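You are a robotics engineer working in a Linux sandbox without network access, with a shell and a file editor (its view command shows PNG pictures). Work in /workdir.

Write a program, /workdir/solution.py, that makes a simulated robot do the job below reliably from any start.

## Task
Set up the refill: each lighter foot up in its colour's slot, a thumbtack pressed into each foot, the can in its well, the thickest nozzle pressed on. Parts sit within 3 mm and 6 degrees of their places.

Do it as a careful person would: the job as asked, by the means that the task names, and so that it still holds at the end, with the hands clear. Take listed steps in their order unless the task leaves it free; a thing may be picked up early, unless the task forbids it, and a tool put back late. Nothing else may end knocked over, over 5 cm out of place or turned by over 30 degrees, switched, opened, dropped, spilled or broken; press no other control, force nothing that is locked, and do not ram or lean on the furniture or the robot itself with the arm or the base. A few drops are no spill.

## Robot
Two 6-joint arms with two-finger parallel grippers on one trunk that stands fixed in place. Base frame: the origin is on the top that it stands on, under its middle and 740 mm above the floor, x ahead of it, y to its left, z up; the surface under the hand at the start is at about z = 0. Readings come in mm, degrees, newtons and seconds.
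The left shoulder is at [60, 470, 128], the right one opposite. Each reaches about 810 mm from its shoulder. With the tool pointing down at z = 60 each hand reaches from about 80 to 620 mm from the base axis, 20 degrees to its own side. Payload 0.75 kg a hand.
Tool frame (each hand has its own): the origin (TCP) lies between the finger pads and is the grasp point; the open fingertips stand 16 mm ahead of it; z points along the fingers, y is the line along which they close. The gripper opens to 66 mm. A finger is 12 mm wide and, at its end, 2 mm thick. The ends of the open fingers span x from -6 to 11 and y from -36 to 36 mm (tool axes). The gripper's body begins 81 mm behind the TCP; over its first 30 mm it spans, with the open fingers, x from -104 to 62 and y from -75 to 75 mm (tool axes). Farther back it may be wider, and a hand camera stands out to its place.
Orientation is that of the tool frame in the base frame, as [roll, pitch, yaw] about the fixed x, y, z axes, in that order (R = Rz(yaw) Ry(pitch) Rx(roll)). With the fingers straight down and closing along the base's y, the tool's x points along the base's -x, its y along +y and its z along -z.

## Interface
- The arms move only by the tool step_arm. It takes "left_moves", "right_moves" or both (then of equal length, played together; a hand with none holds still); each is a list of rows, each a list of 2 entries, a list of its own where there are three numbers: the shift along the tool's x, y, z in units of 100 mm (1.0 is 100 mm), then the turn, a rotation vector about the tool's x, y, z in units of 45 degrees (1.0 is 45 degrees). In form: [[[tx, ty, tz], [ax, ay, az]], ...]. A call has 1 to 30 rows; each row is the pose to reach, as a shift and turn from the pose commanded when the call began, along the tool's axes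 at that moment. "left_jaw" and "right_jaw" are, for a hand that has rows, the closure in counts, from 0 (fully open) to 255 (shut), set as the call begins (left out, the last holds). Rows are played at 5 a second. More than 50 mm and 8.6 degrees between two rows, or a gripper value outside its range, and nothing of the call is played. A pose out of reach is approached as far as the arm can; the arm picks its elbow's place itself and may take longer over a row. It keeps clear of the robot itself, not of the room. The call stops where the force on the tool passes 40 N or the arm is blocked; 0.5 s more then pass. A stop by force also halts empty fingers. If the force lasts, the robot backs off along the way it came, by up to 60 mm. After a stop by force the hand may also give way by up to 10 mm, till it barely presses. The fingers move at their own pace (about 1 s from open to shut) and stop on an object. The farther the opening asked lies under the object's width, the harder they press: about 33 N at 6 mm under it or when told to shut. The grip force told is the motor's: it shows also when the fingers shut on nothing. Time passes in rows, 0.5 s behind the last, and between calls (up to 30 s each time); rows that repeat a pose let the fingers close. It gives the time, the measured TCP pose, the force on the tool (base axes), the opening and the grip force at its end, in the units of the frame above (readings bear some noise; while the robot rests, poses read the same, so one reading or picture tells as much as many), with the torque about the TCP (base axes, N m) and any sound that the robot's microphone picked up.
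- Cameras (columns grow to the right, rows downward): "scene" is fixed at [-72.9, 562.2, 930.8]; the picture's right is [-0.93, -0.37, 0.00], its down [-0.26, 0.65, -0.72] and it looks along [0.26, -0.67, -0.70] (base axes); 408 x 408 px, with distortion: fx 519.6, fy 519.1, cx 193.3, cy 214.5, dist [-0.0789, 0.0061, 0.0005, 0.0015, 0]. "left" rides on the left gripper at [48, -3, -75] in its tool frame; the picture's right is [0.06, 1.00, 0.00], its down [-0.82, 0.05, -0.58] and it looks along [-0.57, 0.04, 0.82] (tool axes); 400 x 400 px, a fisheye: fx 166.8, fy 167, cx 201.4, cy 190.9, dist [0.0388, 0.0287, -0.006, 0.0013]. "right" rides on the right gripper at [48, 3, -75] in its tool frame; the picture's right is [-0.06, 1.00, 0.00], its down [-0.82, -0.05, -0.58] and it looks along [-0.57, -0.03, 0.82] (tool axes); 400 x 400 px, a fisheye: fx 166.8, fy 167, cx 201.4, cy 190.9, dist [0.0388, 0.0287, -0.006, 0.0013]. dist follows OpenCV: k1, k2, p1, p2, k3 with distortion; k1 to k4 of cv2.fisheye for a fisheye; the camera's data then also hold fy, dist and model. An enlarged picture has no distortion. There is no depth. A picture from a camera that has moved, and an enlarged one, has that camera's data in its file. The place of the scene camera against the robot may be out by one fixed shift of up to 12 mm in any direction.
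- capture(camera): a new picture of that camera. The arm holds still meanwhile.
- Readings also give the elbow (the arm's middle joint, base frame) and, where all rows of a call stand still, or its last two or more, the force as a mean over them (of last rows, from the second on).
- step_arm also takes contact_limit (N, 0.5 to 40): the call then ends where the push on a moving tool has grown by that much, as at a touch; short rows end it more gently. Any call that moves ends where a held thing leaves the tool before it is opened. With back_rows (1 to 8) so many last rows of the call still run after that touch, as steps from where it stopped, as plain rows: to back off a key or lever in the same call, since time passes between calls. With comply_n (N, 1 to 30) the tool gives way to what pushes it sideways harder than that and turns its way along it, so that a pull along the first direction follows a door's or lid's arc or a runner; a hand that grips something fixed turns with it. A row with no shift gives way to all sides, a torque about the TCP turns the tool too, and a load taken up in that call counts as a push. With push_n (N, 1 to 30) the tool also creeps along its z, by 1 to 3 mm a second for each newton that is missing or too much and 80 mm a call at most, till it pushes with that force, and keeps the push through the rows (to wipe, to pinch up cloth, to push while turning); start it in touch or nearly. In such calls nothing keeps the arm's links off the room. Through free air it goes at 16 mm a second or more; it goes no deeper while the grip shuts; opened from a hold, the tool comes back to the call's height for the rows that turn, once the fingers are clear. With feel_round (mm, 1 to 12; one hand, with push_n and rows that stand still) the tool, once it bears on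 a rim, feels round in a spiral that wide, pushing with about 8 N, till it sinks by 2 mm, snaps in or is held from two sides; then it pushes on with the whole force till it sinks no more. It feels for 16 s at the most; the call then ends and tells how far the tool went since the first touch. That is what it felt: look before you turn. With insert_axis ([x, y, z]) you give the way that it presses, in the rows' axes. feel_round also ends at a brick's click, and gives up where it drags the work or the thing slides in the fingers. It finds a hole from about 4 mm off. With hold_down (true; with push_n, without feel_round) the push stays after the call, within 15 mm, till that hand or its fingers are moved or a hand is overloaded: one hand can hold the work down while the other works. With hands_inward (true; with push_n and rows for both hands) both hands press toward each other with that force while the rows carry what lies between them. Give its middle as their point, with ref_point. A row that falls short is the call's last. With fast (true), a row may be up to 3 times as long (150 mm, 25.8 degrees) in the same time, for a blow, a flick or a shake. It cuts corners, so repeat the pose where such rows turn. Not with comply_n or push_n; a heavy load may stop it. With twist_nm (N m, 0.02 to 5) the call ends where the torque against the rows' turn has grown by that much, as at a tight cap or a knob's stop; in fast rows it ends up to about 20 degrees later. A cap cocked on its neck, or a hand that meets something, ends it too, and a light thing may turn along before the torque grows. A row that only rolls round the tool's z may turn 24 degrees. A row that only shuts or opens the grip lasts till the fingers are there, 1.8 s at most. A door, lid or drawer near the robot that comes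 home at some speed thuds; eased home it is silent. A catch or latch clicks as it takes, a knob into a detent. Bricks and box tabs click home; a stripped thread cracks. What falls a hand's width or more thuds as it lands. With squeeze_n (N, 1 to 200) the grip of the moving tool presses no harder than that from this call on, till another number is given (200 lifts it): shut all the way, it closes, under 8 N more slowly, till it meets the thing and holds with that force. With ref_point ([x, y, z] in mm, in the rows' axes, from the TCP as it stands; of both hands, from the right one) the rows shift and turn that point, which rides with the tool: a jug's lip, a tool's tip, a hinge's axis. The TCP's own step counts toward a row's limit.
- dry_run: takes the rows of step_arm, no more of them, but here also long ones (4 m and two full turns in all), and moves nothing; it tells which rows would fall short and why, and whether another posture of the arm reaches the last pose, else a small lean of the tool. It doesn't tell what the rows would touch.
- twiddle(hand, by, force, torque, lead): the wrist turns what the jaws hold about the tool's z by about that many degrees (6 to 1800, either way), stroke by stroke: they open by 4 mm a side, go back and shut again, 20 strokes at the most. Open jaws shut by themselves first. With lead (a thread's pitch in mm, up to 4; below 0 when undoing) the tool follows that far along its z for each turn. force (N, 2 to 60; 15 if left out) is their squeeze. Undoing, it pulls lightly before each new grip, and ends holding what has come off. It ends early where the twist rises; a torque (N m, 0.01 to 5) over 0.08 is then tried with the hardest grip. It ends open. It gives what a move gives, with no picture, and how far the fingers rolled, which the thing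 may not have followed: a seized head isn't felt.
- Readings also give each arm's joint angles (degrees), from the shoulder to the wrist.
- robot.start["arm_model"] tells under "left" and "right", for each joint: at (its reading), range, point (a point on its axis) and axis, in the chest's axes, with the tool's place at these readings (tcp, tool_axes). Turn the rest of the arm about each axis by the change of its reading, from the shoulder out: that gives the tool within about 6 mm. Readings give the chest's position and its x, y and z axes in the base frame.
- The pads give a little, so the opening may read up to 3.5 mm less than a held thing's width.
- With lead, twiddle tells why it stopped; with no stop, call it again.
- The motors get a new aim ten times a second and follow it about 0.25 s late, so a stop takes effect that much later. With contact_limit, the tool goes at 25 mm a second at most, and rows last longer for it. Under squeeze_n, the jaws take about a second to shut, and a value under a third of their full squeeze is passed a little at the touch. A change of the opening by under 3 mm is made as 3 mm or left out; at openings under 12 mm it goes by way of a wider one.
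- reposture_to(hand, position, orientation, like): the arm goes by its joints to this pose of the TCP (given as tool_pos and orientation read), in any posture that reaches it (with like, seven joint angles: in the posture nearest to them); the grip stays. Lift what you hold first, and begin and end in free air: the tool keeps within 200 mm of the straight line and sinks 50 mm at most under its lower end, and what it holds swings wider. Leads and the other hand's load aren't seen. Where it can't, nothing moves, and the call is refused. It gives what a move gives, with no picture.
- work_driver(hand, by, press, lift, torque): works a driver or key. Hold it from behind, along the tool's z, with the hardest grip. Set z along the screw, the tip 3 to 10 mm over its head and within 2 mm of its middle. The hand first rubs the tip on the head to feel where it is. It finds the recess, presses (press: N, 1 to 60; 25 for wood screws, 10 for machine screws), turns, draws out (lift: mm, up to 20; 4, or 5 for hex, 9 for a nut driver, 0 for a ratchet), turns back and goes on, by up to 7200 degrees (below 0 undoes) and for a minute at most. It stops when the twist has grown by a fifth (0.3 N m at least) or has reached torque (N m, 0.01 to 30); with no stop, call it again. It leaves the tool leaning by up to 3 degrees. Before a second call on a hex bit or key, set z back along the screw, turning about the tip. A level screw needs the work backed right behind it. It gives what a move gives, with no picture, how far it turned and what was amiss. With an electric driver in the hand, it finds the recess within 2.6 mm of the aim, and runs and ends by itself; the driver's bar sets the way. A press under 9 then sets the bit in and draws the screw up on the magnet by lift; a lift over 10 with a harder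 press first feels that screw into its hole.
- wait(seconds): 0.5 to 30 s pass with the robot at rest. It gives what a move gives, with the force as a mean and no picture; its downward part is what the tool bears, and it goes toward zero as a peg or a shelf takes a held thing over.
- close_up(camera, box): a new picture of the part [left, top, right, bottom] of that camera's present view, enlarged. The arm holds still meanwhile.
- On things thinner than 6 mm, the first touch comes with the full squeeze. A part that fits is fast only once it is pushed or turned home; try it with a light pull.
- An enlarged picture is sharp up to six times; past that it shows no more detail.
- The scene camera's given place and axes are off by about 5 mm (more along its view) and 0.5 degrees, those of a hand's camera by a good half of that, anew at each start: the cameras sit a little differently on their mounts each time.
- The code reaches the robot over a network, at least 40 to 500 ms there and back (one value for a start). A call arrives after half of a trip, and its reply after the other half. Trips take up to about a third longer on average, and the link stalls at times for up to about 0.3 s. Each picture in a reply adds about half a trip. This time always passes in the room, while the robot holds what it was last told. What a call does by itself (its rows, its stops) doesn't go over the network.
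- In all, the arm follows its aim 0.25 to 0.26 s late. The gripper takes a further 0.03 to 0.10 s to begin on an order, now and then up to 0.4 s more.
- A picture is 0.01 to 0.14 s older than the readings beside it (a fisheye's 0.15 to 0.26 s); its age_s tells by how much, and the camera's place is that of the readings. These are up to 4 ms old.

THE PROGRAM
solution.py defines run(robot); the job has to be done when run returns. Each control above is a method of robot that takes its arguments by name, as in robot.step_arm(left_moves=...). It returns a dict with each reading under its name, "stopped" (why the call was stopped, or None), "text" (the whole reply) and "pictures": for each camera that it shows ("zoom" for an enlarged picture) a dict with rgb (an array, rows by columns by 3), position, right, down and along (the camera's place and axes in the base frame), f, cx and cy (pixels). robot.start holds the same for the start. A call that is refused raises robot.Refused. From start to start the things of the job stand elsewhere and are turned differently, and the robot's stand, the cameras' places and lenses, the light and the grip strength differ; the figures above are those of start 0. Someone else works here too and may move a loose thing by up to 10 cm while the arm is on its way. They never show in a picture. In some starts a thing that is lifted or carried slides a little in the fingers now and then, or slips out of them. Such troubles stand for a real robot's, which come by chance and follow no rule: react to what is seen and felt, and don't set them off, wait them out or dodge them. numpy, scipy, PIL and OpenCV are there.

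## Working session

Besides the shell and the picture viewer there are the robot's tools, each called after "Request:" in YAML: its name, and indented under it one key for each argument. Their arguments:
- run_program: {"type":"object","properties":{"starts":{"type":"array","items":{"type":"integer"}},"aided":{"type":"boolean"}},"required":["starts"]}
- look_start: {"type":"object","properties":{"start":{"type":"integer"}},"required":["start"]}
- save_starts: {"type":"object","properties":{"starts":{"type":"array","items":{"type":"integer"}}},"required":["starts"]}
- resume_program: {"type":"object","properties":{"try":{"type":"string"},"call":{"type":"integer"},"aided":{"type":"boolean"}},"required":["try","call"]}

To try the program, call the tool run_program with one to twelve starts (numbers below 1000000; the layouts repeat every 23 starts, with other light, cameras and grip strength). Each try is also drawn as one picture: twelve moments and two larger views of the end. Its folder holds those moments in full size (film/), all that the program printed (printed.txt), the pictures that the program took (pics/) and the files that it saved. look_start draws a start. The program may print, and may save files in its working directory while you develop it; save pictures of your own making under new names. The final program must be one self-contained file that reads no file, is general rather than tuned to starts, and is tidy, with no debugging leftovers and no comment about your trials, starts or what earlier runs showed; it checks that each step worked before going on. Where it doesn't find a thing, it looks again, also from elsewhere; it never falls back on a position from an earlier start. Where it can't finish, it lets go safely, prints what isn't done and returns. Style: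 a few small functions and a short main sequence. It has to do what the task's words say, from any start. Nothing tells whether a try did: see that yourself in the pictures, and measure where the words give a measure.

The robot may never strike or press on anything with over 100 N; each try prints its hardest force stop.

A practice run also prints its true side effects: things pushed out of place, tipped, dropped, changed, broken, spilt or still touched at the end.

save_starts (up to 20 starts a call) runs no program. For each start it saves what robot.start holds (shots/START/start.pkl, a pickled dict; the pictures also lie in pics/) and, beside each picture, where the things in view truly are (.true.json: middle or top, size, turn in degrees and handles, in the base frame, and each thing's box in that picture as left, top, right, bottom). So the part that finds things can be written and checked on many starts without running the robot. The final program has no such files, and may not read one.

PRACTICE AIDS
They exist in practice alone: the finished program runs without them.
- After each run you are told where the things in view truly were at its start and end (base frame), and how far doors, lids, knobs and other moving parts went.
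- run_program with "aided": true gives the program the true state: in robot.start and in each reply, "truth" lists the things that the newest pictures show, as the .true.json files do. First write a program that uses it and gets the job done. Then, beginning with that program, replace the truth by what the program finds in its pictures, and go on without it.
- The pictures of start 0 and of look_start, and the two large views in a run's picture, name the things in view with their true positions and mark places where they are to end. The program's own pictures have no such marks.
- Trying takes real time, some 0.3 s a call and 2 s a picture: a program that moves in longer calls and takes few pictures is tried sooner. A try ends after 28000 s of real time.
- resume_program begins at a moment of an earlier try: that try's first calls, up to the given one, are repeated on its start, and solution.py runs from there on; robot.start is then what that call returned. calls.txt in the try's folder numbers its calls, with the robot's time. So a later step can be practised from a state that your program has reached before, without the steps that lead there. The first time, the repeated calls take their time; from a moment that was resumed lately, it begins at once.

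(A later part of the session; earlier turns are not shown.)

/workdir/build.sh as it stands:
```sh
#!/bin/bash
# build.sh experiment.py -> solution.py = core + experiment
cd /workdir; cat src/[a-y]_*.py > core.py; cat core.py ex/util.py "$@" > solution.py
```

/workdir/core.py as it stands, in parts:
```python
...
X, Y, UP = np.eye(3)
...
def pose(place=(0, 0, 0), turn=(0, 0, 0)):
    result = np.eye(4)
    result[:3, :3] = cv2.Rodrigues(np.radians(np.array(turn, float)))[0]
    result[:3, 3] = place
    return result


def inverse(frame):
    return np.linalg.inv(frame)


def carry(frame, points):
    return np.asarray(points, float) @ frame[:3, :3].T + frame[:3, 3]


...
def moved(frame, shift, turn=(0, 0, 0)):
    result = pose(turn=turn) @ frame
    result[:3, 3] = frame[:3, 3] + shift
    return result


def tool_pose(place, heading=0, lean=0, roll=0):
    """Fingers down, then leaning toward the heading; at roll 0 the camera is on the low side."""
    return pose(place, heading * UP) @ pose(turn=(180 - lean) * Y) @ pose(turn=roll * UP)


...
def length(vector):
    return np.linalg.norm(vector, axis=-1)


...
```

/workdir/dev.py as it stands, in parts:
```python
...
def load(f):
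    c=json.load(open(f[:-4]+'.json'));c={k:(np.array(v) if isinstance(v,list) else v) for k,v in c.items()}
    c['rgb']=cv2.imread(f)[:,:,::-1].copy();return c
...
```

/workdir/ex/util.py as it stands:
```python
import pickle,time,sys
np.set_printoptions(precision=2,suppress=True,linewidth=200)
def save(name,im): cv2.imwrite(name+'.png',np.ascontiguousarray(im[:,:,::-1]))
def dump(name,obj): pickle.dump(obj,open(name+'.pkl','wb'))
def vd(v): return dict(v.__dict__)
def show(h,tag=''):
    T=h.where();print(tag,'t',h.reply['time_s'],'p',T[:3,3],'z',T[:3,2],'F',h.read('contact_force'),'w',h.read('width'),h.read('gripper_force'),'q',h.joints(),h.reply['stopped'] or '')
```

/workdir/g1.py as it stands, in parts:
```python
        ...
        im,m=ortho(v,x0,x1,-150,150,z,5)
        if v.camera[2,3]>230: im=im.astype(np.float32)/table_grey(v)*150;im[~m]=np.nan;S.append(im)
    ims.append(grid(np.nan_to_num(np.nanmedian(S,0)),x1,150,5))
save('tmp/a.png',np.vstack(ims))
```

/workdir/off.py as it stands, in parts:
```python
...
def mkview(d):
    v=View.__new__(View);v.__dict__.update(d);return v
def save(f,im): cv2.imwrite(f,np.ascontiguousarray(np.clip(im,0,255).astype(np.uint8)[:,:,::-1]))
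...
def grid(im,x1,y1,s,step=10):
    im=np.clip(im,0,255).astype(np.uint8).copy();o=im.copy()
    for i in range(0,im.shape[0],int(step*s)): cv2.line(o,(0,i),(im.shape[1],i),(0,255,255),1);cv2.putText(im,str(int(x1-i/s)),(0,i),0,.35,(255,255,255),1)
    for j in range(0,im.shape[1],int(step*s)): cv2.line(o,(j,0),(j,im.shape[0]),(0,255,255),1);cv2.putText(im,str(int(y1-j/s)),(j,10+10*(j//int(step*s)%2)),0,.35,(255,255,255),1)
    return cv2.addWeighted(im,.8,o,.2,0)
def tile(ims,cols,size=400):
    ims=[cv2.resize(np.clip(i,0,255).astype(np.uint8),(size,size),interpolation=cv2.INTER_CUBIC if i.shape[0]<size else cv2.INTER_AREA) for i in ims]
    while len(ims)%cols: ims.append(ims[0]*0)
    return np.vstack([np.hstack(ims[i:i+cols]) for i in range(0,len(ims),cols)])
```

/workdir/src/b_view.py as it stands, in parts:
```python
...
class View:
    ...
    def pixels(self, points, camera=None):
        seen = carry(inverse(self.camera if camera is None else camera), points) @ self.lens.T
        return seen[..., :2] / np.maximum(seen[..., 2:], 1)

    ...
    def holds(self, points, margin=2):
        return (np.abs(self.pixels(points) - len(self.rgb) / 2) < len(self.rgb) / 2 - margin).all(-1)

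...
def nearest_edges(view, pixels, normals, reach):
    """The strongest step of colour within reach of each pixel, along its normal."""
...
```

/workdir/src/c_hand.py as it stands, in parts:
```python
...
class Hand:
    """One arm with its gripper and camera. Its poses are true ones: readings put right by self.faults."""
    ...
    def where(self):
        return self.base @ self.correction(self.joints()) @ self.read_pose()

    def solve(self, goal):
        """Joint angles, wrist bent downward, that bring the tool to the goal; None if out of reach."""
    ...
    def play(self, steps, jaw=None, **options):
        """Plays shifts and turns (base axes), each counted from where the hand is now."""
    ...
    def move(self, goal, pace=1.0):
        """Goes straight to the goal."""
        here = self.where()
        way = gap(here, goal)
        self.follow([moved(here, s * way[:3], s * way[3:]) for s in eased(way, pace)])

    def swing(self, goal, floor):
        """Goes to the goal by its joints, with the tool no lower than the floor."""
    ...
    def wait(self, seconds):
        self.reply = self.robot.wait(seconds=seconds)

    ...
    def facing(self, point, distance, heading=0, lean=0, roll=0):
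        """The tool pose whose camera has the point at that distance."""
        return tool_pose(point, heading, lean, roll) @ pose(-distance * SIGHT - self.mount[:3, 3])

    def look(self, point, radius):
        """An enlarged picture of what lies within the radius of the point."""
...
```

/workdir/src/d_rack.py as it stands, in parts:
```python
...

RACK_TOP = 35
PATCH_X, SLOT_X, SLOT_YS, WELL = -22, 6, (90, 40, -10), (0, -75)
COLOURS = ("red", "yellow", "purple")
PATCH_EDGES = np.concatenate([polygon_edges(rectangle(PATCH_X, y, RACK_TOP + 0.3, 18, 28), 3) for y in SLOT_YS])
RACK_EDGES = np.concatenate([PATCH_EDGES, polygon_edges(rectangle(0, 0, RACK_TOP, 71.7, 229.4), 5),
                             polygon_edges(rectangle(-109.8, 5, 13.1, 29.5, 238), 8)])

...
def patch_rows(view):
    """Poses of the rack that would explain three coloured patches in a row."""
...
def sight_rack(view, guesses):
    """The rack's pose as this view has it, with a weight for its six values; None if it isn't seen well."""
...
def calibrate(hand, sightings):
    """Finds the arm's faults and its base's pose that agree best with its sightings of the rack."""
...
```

View /workdir/tmp/a.png

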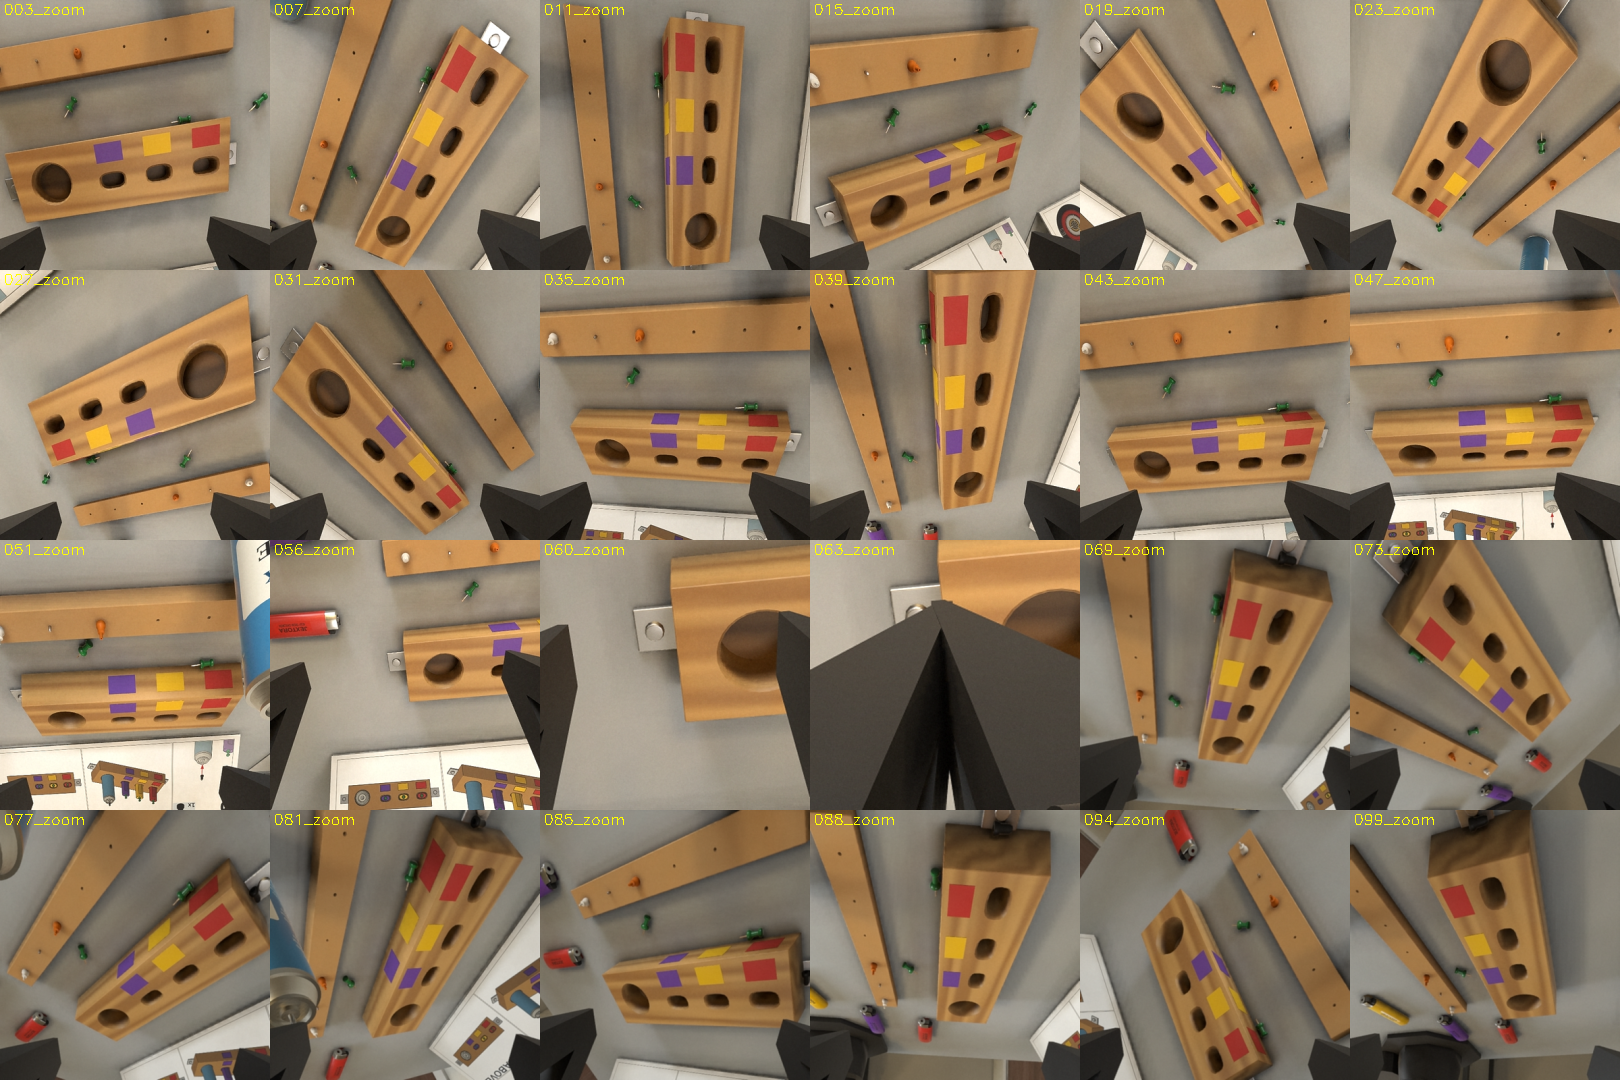

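```bash
cd /workdir && free -m | head -2; sed -i 's/    S=\[\];/    S=0;W=0/; s/im\[~m\]=np.nan;S.append(im)/S=S+im*m[...,None];W=W+m[...,None]/; s/np.nan_to_num(np.nanmedian(S,0))/S\/np.maximum(W,1)/' g1.py && rm tmp/a.png; python3 g1.py
```

```text
               total        used        free      shared  buff/cache   available
Mem:            3984         268        3806          13          67        3716
77
[  -0.09    0.     34.87   71.69  229.45 -110.02    4.99   12.81   29.71  239.23  -22.     18.02   28.05] 0.813431534908045
[  -0.11    0.     34.81   71.71  229.47 -110.11    4.96   12.74   29.78  239.51  -22.     18.02   28.06] 0.8165257561230715
[  -0.12   -0.     34.79   71.73  229.47 -110.13    4.98   12.73   29.8   239.53  -22.     18.02   28.06] 0.8167872396060315
[  -0.13    0.     34.79   71.72  229.47 -110.14    5.     12.73   29.81  239.52  -22.     18.02   28.06] 0.8389261744966443
[  -0.13    0.     34.78   71.72  229.47 -110.15    5.03   12.73   29.81  239.47  -22.     18.02   28.06] 0.839274819140591
[  -0.13    0.     34.78   71.72  229.47 -110.15    5.05   12.72   29.81  239.43  -22.     18.02   28.06] 0.839144077399111
[9 9 9 9 9 9 9 9 9 9 9 9 8 8 9 9 9 9 9 9 9 9 8 7 7 6 7 7 8 8 9 9 9 9 9 9 9 9 9 9 9 9 9 9 9 9 9 9 9 9 9 9 9 9 9 9 9 9 9 9 9 9 9 9 9 9 9 8 7 7 7 6 6 7 7 7 8 8 8 8 8 9 9 9 9 9 7 8 8 7 7 6 7 6 7 6 6 6 7
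 7 7 7 7 7 7 6 6 6 6 5 5 5 5 6 6 6 6 5 5 5 5 5 5 5 5 5 5 5 5 5 5 6 0 0 1 0 0 6 7 8 8 9 9 9 9 8 9 8 9 8 8 8 8 8 8 8 8 7 8 8 8 8 8 9 9 9 9 9 9 9 9 9 8 8 6 4 4 4 3 3 2 3 3 4 5 5 6 7 8 8 8 9 9 8 8 8 8 8
 8 9 8 8 8 8 8 8 9 9 9 9 9 9 8 7 7 7 6 5 5 4]
```

View /workdir/tmp/a.png

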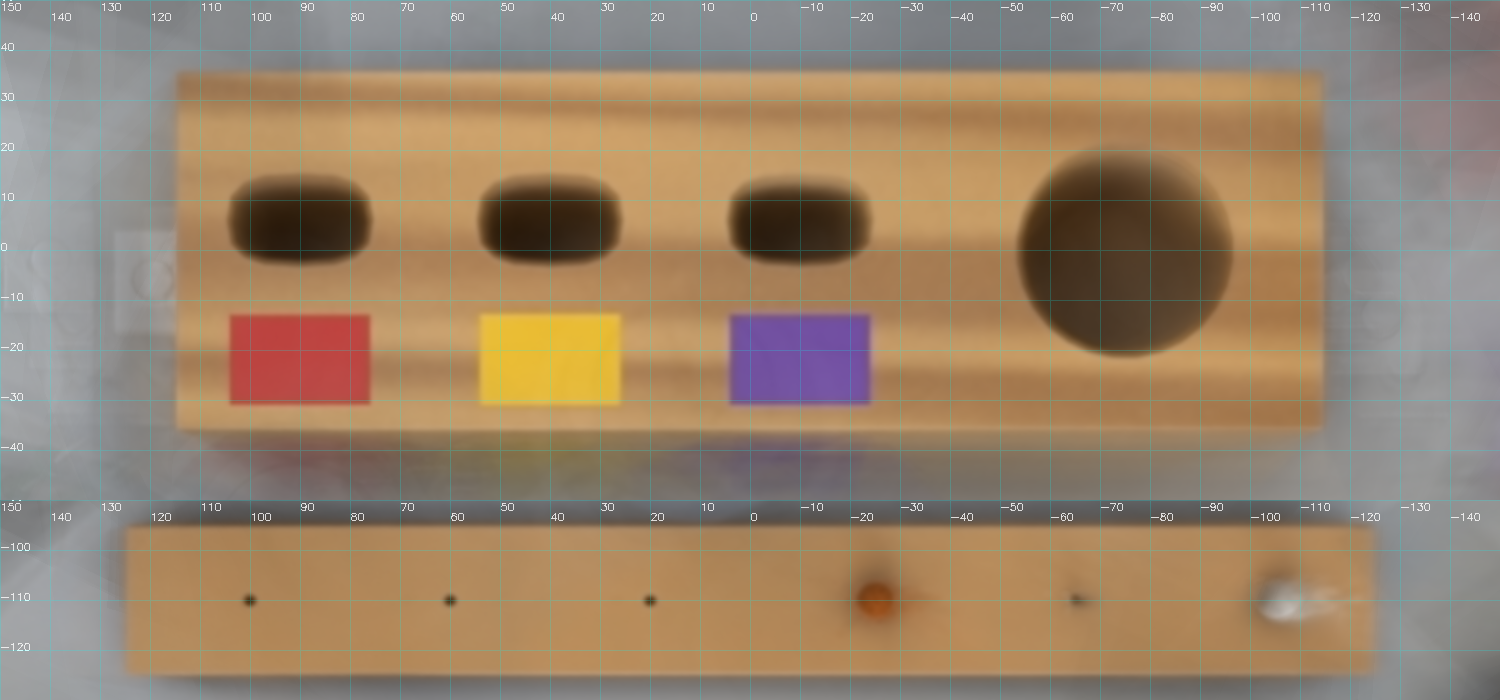

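```bash
cd /workdir && sed -i 's/^RACK_TOP = 35/RACK_TOP = 36/; s/RACK_TOP + 0.3, 18, 28/RACK_TOP + 0.5, 18, 28/; s/rectangle(0, 0, RACK_TOP, 71.7, 229.4)/rectangle(-0.1, 0, RACK_TOP, 71.7, 229.5)/; s/rectangle(-109.8, 5, 13.1, 29.5, 238)/rectangle(-110.1, 0, 14, 29.8, 249.6)/' src/d_rack.py && ./build.sh ex/none.py && cat > g2.py <<'E'
from off import *
D=[]
for s in (0,9,13,2):
    st,out=pickle.load(open(f'runs/012_start{s}/log.pkl','rb'))
    for side,o in out.items():
        vs=[]
        for w,d in o['tips']:
            v=mkview(d);v.camera=moved(o['mount'],np.zeros(3),o['faults'][15:]);v.w=float(w);vs.append(v)
        D.append([s,side,vs,o['faults'][12:15],np.zeros(4)])
def model(g,w):
    bx,th,c,so,sx,si,sb=g;out=[]
    for sg in(1,-1):
        A=np.array([8,w/2+c,16]);O=A+[0,th,0];B=np.array([bx,w/2+c,16])
        segs=[(O+np.array([sx,so,-1])*10,O,8),(O,A,2)]+([(A,B,6),(B,B+np.array([-sb,si,-1])*8,4)] if w>5 else [])
        for a,b,n in segs:
            sh=(np.arange(n)[:,None,None]+[[.5],[.51]])/n;out.append((a+sh*(b-a))*[1,sg,1])
    return np.concatenate(out)
g=np.array([-2,1.3,0,.53,.26,.1,.47])
def M(x,g,w): return carry(pose(-x[:3],x[3]*UP),model(g,w))
for d in D: d[4][:3]=d[3]
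def dark(v): return cv2.GaussianBlur((v.rgb.max(2)<85).astype(np.float32),(0,0),1)
for reach in (25,18,12,8,6,4,3,3,2,2):
    E=[]
    for d in D:
        e=[]
        for v in d[2]:
            m=M(d[4],g,v.w);px=v.pixels(m[:,0]);w=np.diff(v.pixels(m),axis=1)[:,0];n=w[:,::-1]*[1,-1]/length(w)[:,None]
            r=max(2,reach*v.lens[0,0]/600)
            ed,cl=nearest_edges(v,px,n,r);e.append((ed,n,cl&v.holds(m[:,0],6)))
        E.append(e)
    def f(x):
        gg=x[:7];R=[(gg-[-2,1.3,0,.53,.26,.1,.47])/[.5,.5,.5,.05,.01,.02,.02]*.2]
        for i,(d,e) in enumerate(zip(D,E)):
            for v,(ed,n,cl) in zip(d[2],e): R.append(((v.pixels(M(x[7+4*i:11+4*i],gg,v.w)[:,0])-ed)*n).sum(1)[cl]*600/v.lens[0,0])
        return np.concatenate(R)
    x=least_squares(f,np.r_[g,np.ravel([d[4] for d in D])],loss='cauchy',f_scale=reach/6).x
    g=x[:7]
    for i,d in enumerate(D): d[4]=x[7+4*i:11+4*i]
print(g.round(3).tolist(),np.median(abs(f(x))))
ims=[]
for d in D:
    print(d[0],d[1],[v.w for v in d[2]],d[3],d[4],d[4][:3]-d[3])
    for v in d[2]:
        im=v.rgb.copy()
        for p in v.pixels(M(d[4],g,v.w)[:,0]): cv2.circle(im,tuple((p*16).astype(int)),20,(0,255,0),-1,16,4)
        ims.append(im)
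save('tmp/a.png',tile(ims[:6],3))
E
rm tmp/a.png; python3 g2.py
```

```text
[-1.996, 1.38, -0.199, 0.212, 0.264, 0.092, 0.339] 0.22249663191450422
0 right [66.0, 29.9, 0.0] [-1.43  3.71  5.45] [-2.56  3.98  5.7  -0.14] [-1.13  0.26  0.25]
0 left [66.0, 29.9, 0.0] [ 0.77 -1.56  0.21] [ 0.01 -1.7  -0.75  0.56] [-0.75 -0.15 -0.96]
9 right [65.9, 30.0, 0.0] [ 0.51 -0.59  1.77] [-0.69 -0.71  0.93  0.05] [-1.21 -0.11 -0.84]
9 left [65.9, 30.0, 0.0] [-2.25 -1.83  2.14] [-3.16 -1.78  0.98 -0.14] [-0.91  0.05 -1.17]
13 right [66.0, 30.0, 0.0] [-0.56 -1.01  1.33] [-1.78 -0.95  1.09 -0.02] [-1.22  0.06 -0.24]
13 left [66.0, 30.0, 0.0] [ 1.42 -0.12 -1.25] [ 1.02 -0.01 -3.18 -0.15] [-0.4   0.11 -1.93]
2 right [66.0, 30.1, 0.0] [-1.08 -1.94  2.08] [-1.89 -1.99  1.17 -0.42] [-0.82 -0.05 -0.9 ]
2 left [66.0, 30.1, 0.0] [-1.72  3.1   1.83] [-2.08  2.76  1.88  0.13] [-0.36 -0.34  0.06]
```

View /workdir/tmp/a.png

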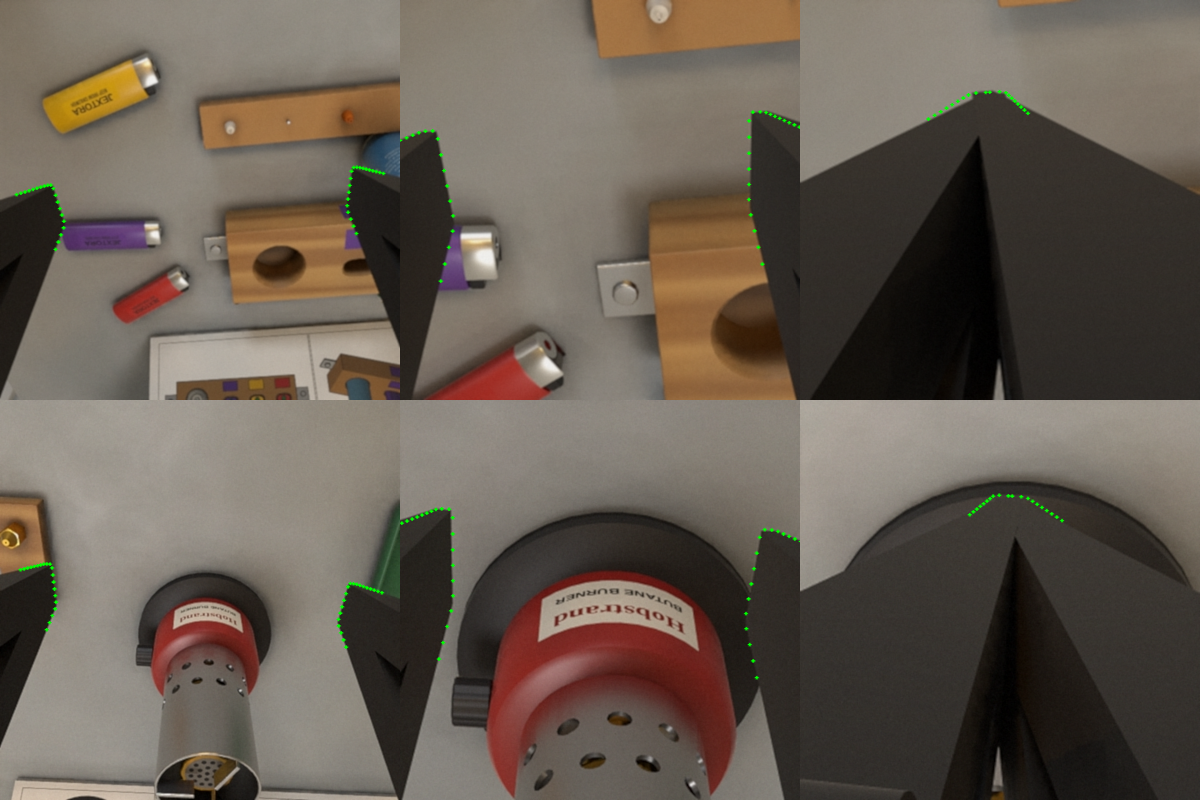

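```bash
cd /workdir && mkdir -p cache && cat >> src/d_rack.py <<'E'


# Heading, lean, roll and distance of the looks at the rack.
RACK_LOOKS = {
    "right": [(0, -10, 0, 290), (0, 0, 60, 290), (0, 0, 100, 280), (45, 20, 130, 290), (60, 40, 60, 300),
              (60, 20, 0, 270), (90, 25, -40, 280), (45, 20, -120, 280), (0, 0, -50, 280), (-30, 25, -30, 280),
              (-60, 20, 30, 280), (0, 15, 0, 260), (0, 38, 0, 300)],
    "left": [(-80, 35, 0, 310), (-80, 40, 60, 320), (-50, 35, 0, 310), (-40, 45, 40, 350), (-80, 35, -60, 310),
             (-90, 45, 0, 340), (-80, 50, -130, 330), (-110, 45, 0, 360)]}
TRAVEL_Z = 190


def learn_arm(hand):
    """Looks at the rack from many sides and calibrates the arm on it."""
    middle, sightings = np.array([-30, 0, 30]), []
    for heading, lean, roll, distance in RACK_LOOKS[hand.side]:
        goal = hand.facing(middle, distance, heading, lean, roll)
        if hand.solve(goal) is None:
            continue
        hand.swing(goal, TRAVEL_Z)
        hand.wait(1)
        view = hand.look(middle, 130)
        found = sight_rack(view, [np.eye(4), *patch_rows(view)])
        if found:
            sightings.append((view, inverse(view.camera) @ found[0], found[1]))
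            calibrate(hand, sightings)
    hand.sightings = sightings
E
cat >> ex/util.py <<'E'
import os
def dsetup(robot,sides=('right',)):
    key='_'.join(str(x) for x in robot.start['pictures']['right']['position']);H={}
    base=pose((-330,170,0))
    for side in sides:
        h=Hand(robot,side);f=f'/workdir/cache/{side}_{key}.pkl'
        if os.path.exists(f): h.faults,h.base=pickle.load(open(f,'rb'))
        else:
            h.base=base;learn_arm(h);pickle.dump((h.faults,h.base),open(f,'wb'));print('cal',side,len(h.sightings),h.faults)
            if side=='left': h.swing(h.base@h.home,190)
        base=h.base;H[side]=h
    return [H[s] for s in sides]
def go(h,g,z=190):
    a=h.where()
    if a[2,3]<z-5: h.move(moved(a,(z-a[2,3])*UP))
    h.swing(moved(g,max(0,z-g[2,3])*UP),z)
    if g[2,3]<z: h.move(g)
def hop(h,g):
    h.swing(g,min(g[2,3],h.where()[2,3]))
E
cat > ex/e2.py <<'E'
def run(robot):
    h,=dsetup(robot);L=[];O=np.array([355,-165,0])
    def shots(name,p,r,views,z=190):
        p=np.array(p)-O
        for i,(hd,ln,ro,d) in enumerate(views):
            g=h.facing(p,d,hd,ln,ro)
            if h.solve(g) is None: print('skip',name,hd,ln);continue
            go(h,g,z) if i==0 else hop(h,g)
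            h.wait(1);v=h.look(p,r);L.append((name,p,vd(v)))
    if robot.start['truth'] and any(t['name']=='small gas can' and t['centre'][0]>430 for t in robot.start['truth']):
        shots('tack',(154,-120,4),16,[(67,-10,0,125),(67,35,0,140),(0,30,0,135),(120,30,0,135)])
        shots('nozzle',(202,-160,6),14,[(90,-10,0,130),(90,38,0,150),(90,48,0,165)])
        shots('lighter',(305,-427,7),52,[(20,-10,0,150)])
        shots('foot',(305+13.8,-427-38,7),18,[(110,45,0,170)])
        shots('head',(305-12,-427+33,7),20,[(20,-10,0,135),(20,40,0,160)])
        shots('can',(435,-221,135),26,[(0,-10,0,150),(0,35,0,150),(20,60,0,150)])
    else:
        shots('nozzle',(187,-280,3),14,[(56,-10,0,125),(56,35,0,140),(146,30,0,135),(-34,30,0,140)])
    dump('log',L)
    go(h,tool_pose((-100,-250,40),0,0))
    for i in range(6):
        h.play([np.zeros(6)]*6,push_n=3);show(h)
E
./build.sh ex/e2.py
```

```text
(no output)
```

Request:
run_program:
  starts: [2,11]
  aided: true

```text
start 2: the program ran to its end; ended at 195 s after 97 calls; force stops 0; side effects: none; picture: runs/013_start2/film.png
truly, at the start (base frame, mm): empty lighter middle [216.0, -395.0, 7.0], turned 11.0 degrees; empty lighter middle [305.0, -427.0, 7.0], turned 20.0 degrees; empty lighter middle [419.0, -375.0, 7.0], turned -32.0 degrees; small gas can middle [435.0, -221.0, 70.0], turned 153.0 degrees; thumbtack middle [170.0, -65.0, 4.0], turned -38.0 degrees; thumbtack middle [154.0, -120.0, 4.0], turned -23.0 degrees; thick adapter nozzle middle [202.0, -160.0, 6.0], turned 63.0 degrees; burner tube middle [335.0, 295.0, 104.0], turned -90.0 degrees; wind shield middle [335.0, 295.0, 109.0], turned -90.0 degrees; scrap tray middle [265.0, 455.0, 9.0], turned -90.0 degrees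; bench burner middle [335.0, 295.0, 38.0], turned -90.0 degrees; burner leaflet middle [614.0, 325.0, 133.0], turned -90.0 degrees; thin adapter nozzle middle [245.0, -270.0, 20.0], turned -90.0 degrees; middling adapter nozzle middle [245.0, -190.0, 20.0], turned -90.0 degrees; sooty jet middle [295.0, 165.0, 21.0], turned -90.0 degrees; new jet middle [255.0, 165.0, 21.0], turned -90.0 degrees
truly, at the end (base frame, mm): empty lighter middle [216.0, -395.0, 7.0], turned 11.0 degrees; empty lighter middle [305.0, -427.0, 7.0], turned 20.0 degrees; empty lighter middle [419.0, -375.0, 7.0], turned -32.0 degrees; small gas can middle [435.0, -221.0, 70.0], turned 153.0 degrees; thumbtack middle [170.0, -65.0, 4.0], turned -38.0 degrees; thumbtack middle [468.0, -291.0, 4.0], turned -6.0 degrees; thin adapter nozzle middle [245.0, -270.0, 20.0], turned -90.0 degrees; burner tube middle [335.0, 295.0, 104.0], turned -90.0 degrees; wind shield middle [335.0, 295.0, 109.0], turned -90.0 degrees; scrap tray middle [265.0, 455.0, 9.0], turned -90.0 degrees; bench burner middle [335.0, 295.0, 38.0], turned -90.0 degrees; burner leaflet middle [614.0, 325.0, 133.0], turned -90.0 degrees; sooty jet middle [295.0, 165.0, 21.0], turned -90.0 degrees; refill leaflet middle [606.0, -186.0, 133.0], turned -87.0 degrees; new jet middle [255.0, 165.0, 21.0], turned -90.0 degrees
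cal right 13 [ 0.17  0.21 -0.28 -2.87 -0.07 -3.38 -0.    0.1   0.04  0.57 -0.14 -0.   -1.4  -1.82  0.3   0.04  0.21 -0.01]
skip tack 67 35
 t 185.2 p [ -97.77 -241.59   42.53] z [ 0.01  0.02 -1.  ] F [ 0.4 -0.3  3.6] w 66.0 0.2 q [ 15.2 -16.6 146.    4.   49.8  17.1] 
 t 187.1 p [ -97.49 -241.1    38.41] z [ 0.01  0.02 -1.  ] F [ 1.2 -1.5  3.1] w 66.0 0.1 q [ 15.3 -15.9 146.3   4.   48.7  17.1] 
 t 188.9 p [ -97.73 -241.22   34.11] z [ 0.01  0.02 -1.  ] F [ 0.8 -0.4  4.8] w 66.0 0.0 q [ 15.3 -15.1 146.8   4.1  47.5  17.1] 
 t 190.8 p [ -97.87 -240.79   30.  ] z [ 0.01  0.02 -1.  ] F [1.1 0.1 4.1] w 66.0 0.0 q [ 15.4 -14.4 147.2   4.1  46.4  17. ] 
 t 192.7 p [ -97.6  -240.17   25.68] z [ 0.01  0.02 -1.  ] F [0.4 0.2 3.2] w 66.0 0.0 q [ 15.5 -13.6 147.5   4.2  45.2  16.9] 
 t 194.5 p [ -97.72 -240.16   22.17] z [ 0.01  0.02 -1.  ] F [0.8 0.4 4.7] w 66.0 0.2 q [ 15.5 -12.9 147.8   4.3  44.2  16.9]

start 11: the program ran to its end; ended at 127 s after 62 calls; force stops 0; side effects: rf lighter purple is still touched; picture: runs/013_start11/film.png
truly, at the start (base frame, mm): empty lighter middle [125.0, -335.0, 7.0], turned 9.0 degrees; empty lighter middle [280.0, -411.0, 7.0], turned 25.0 degrees; empty lighter middle [364.0, -424.0, 7.0], turned 30.0 degrees; small gas can middle [422.0, -250.0, 70.0], turned 87.0 degrees; thumbtack middle [397.0, 30.0, 4.0], turned 157.0 degrees; thumbtack middle [106.0, -161.0, 4.0], turned 167.0 degrees; thumbtack middle [243.0, 23.0, 4.0], turned -107.0 degrees; thick adapter nozzle middle [187.0, -280.0, 3.0], turned 56.0 degrees; burner tube middle [335.0, 295.0, 104.0], turned -90.0 degrees; wind shield middle [335.0, 295.0, 109.0], turned -90.0 degrees; scrap tray middle [265.0, 455.0, 9.0], turned -90.0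 degrees; bench burner middle [335.0, 295.0, 38.0], turned -90.0 degrees; burner leaflet middle [614.0, 325.0, 133.0], turned -90.0 degrees; sooty jet middle [295.0, 165.0, 21.0], turned -90.0 degrees; new jet middle [255.0, 165.0, 21.0], turned -90.0 degrees; light switch rocker middle [736.0, -500.0, 453.0], turned to 7.0 degrees (shut -7.0, open 7.0)
truly, at the end (base frame, mm): empty lighter middle [125.0, -335.0, 7.0], turned 9.0 degrees; empty lighter middle [280.0, -411.0, 8.0], turned 25.0 degrees; empty lighter middle [364.0, -424.0, 7.0], turned 30.0 degrees; small gas can middle [422.0, -250.0, 70.0], turned 87.0 degrees; thumbtack middle [397.0, 30.0, 4.0], turned 157.0 degrees; thick adapter nozzle middle [187.0, -280.0, 3.0], turned 56.0 degrees; thin adapter nozzle middle [245.0, -270.0, 20.0], turned -90.0 degrees; burner tube middle [335.0, 295.0, 104.0], turned -90.0 degrees; wind shield middle [335.0, 295.0, 109.0], turned -90.0 degrees; scrap tray middle [265.0, 455.0, 9.0], turned -90.0 degrees; bench burner middle [335.0, 295.0, 38.0], turned -90.0 degrees; burner leaflet middle [614.0, 325.0, 133.0], turned -90.0 degrees; sooty jet middle [295.0, 165.0, 21.0], turned -90.0 degrees; new jet middle [255.0, 165.0, 21.0], turned -90.0 degrees; refill leaflet middle [621.0, -158.0, 133.0], turned -91.0 degrees
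truly, parts that move: light switch rocker turns from -7 (shut) to 7 (open) degrees: 7 at the start, 7 to 7 on the way, 7 at the end
cal right 13 [ 0.06 -0.05  0.53 -1.33  0.42  0.98 -0.   -0.02 -0.18  0.21 -0.21 -0.    2.36  1.04 -2.6  -0.07  0.16  0.  ]
 t 118.0 p [ -97.3  -243.81   38.56] z [ 0.01  0.01 -1.  ] F [ 0.1 -0.1  3.1] w 66.0 0.2 q [ 16.1 -16.1 146.2   2.2  48.6  14.1] 
 t 119.9 p [ -97.66 -243.65   34.37] z [ 0.01  0.01 -1.  ] F [0.4 0.7 3.4] w 66.0 0.1 q [ 16.1 -15.4 146.7   2.2  47.4  14.1] 
 t 121.8 p [ -97.83 -243.01   29.59] z [ 0.01  0.01 -1.  ] F [ 1.  -0.1  2.6] w 66.0 0.0 q [ 16.2 -14.5 147.1   2.3  46.2  14.1] 
 t 123.7 p [ -98.39 -243.06   25.52] z [ 0.01  0.01 -1.  ] F [1.7 0.6 4.3] w 66.0 0.0 q [ 16.2 -13.8 147.5   2.3  45.   14. ] 
 t 125.5 p [ -97.95 -243.01   21.44] z [ 0.01  0.01 -1.  ] F [1.1 1.1 4.2] w 66.0 0.0 q [ 16.2 -13.  147.8   2.4  43.9  14. ] 
 t 127.4 p [ -97.2  -242.75   18.05] z [ 0.01  0.02 -1.  ] F [1.2 1.1 5.2] w 66.0 0.1 q [ 16.3 -12.3 148.1   2.5  42.8  13.9]
```

```bash
cd /workdir && python3 - <<'E'
from off import *
L=pickle.load(open('runs/013_start2/log.pkl','rb'))+pickle.load(open('runs/013_start11/log.pkl','rb'))
save('tmp/a.png',tile([d['rgb'][::-1,::-1] for n,p,d in L],5,360));print([(n,round(d['lens'][0,0])) for n,p,d in L])
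E
```

```text
[('tack', 1095), ('tack', 1157), ('tack', 1148), ('nozzle', 1070), ('nozzle', 1148), ('nozzle', 1130), ('lighter', 469), ('foot', 1093), ('head', 1091), ('head', 1112), ('can', 961), ('can', 955), ('can', 967), ('nozzle', 1091), ('nozzle', 1159), ('nozzle', 1122), ('nozzle', 1074)]
```

View /workdir/tmp/a.png

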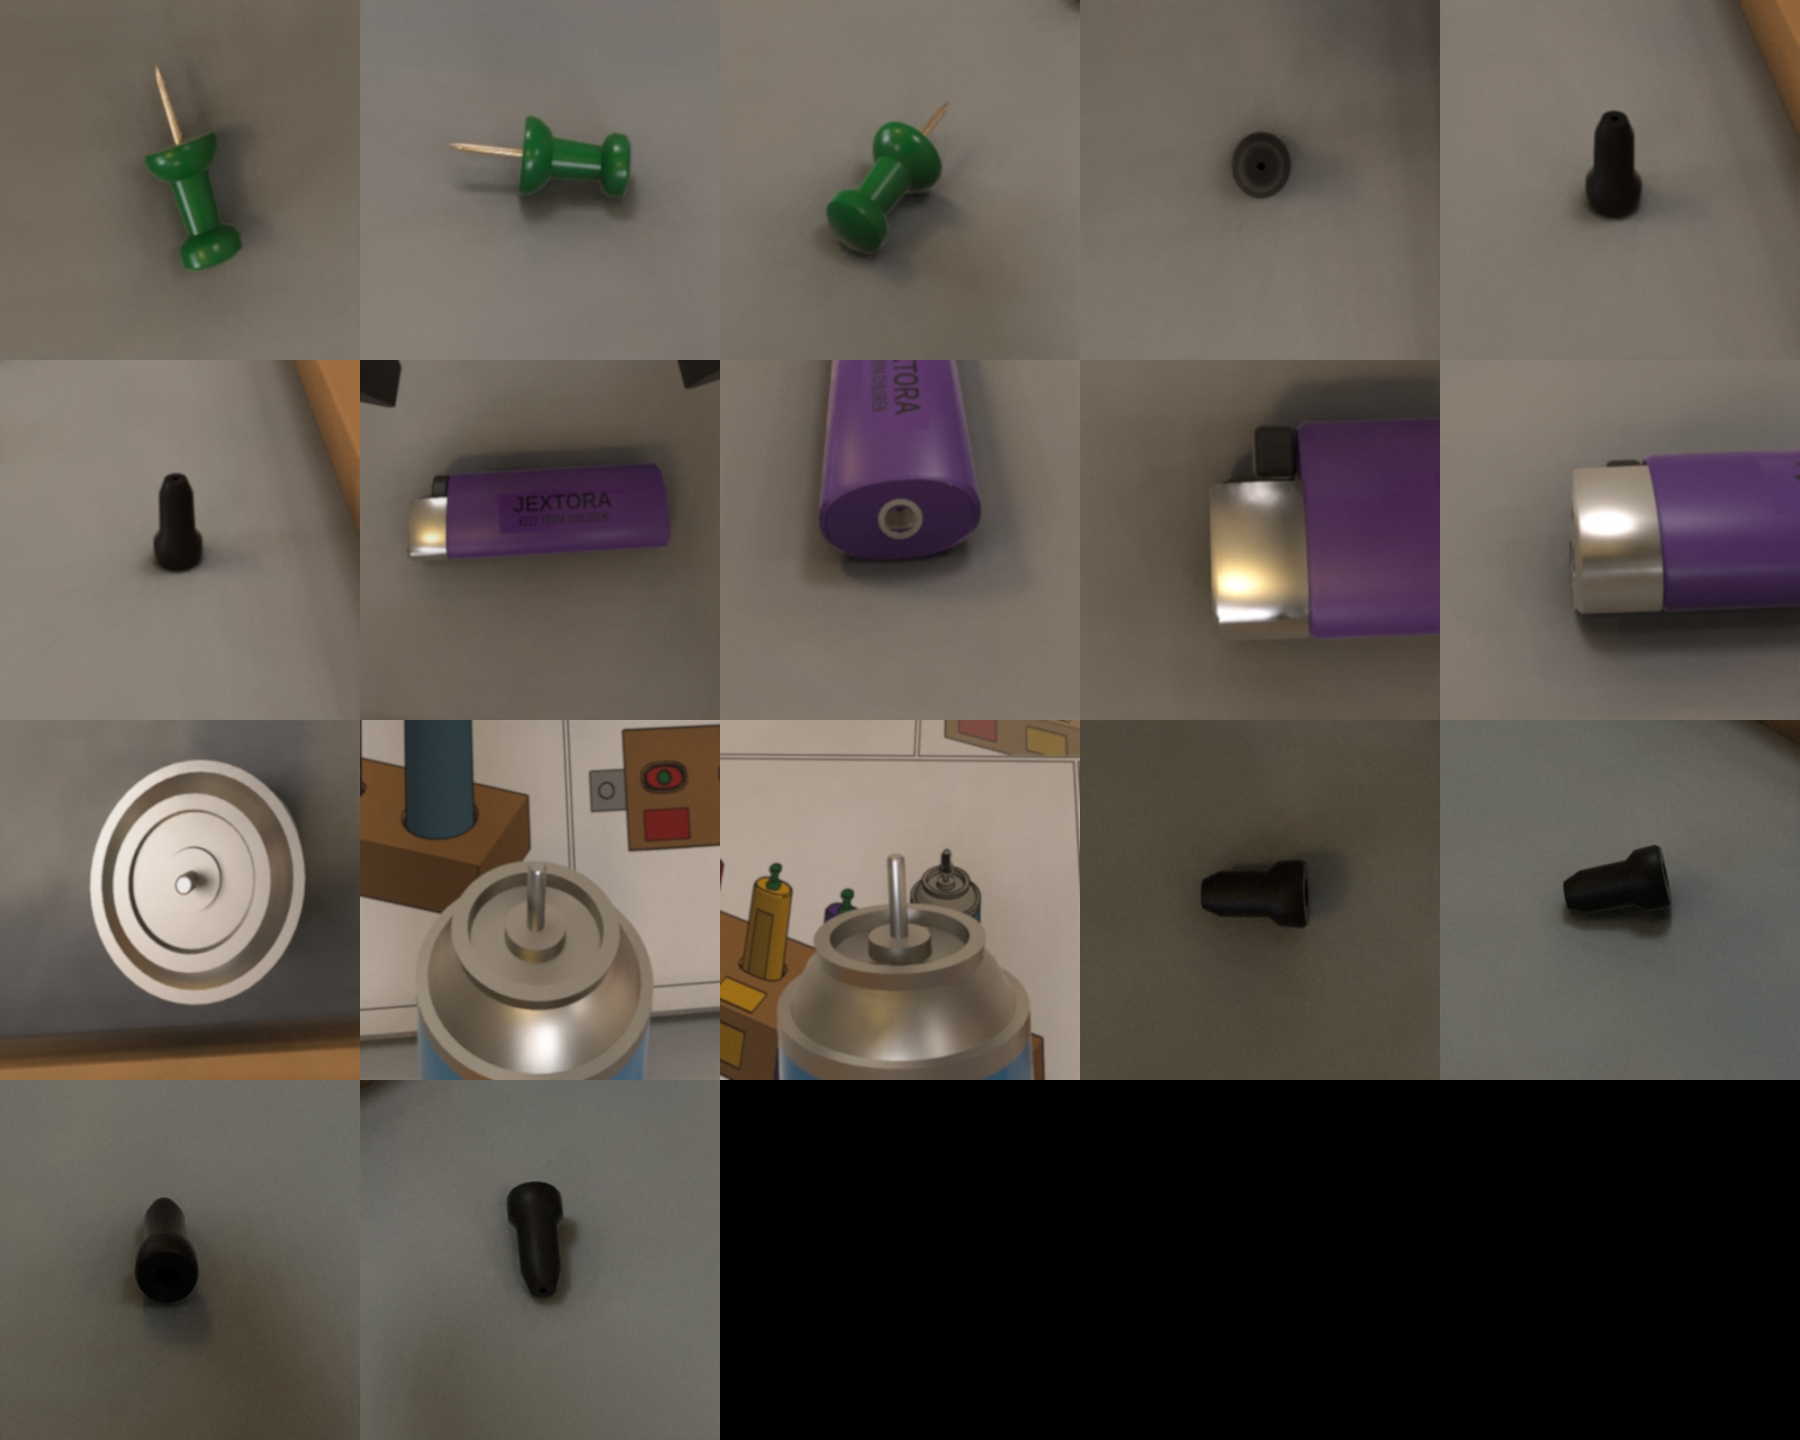

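```bash
cd /workdir && python3 - <<'E'
from off import *
L=pickle.load(open('runs/013_start2/log.pkl','rb'))+pickle.load(open('runs/013_start11/log.pkl','rb'))
def plane(i,c,a,half,s,normal=None,gain=1.6):
    n,p,d=L[i];v=mkview(d);c=np.array(c,float);a=np.array(a,float);a/=length(a)
    b=np.cross(a,v.camera[:3,3]-c if normal is None else normal);b/=length(b)
    t=(np.arange(int(2*half*s))+.5)/s-half
    P=c+(-t)[:,None,None]*a+t[None,:,None]*b;uv=v.pixels(P).astype(np.float32)
    return grid(cv2.remap(v.rgb,uv[...,0],uv[...,1],cv2.INTER_CUBIC)*gain,half,half,s,2 if half<20 else 5)
def dirv(y,e=0): return [np.cos(np.radians(y))*np.cos(np.radians(e)),np.sin(np.radians(y))*np.cos(np.radians(e)),np.sin(np.radians(e))]
ims=[plane(1,L[1][1],dirv(-23+90,-4),14,20),plane(13,L[13][1],dirv(56+90,11),14,20,gain=2.5),plane(7,L[7][1],UP,14,20,normal=dirv(110)),
plane(12,L[12][1]*[1,1,0]+[0,0,125],UP,28,10),plane(6,L[6][1],dirv(110),45,560/90),plane(5,L[5][1],UP,14,20)]
save('tmp/a.png',tile(ims,3,560))
E
```

```text
(no output)
```

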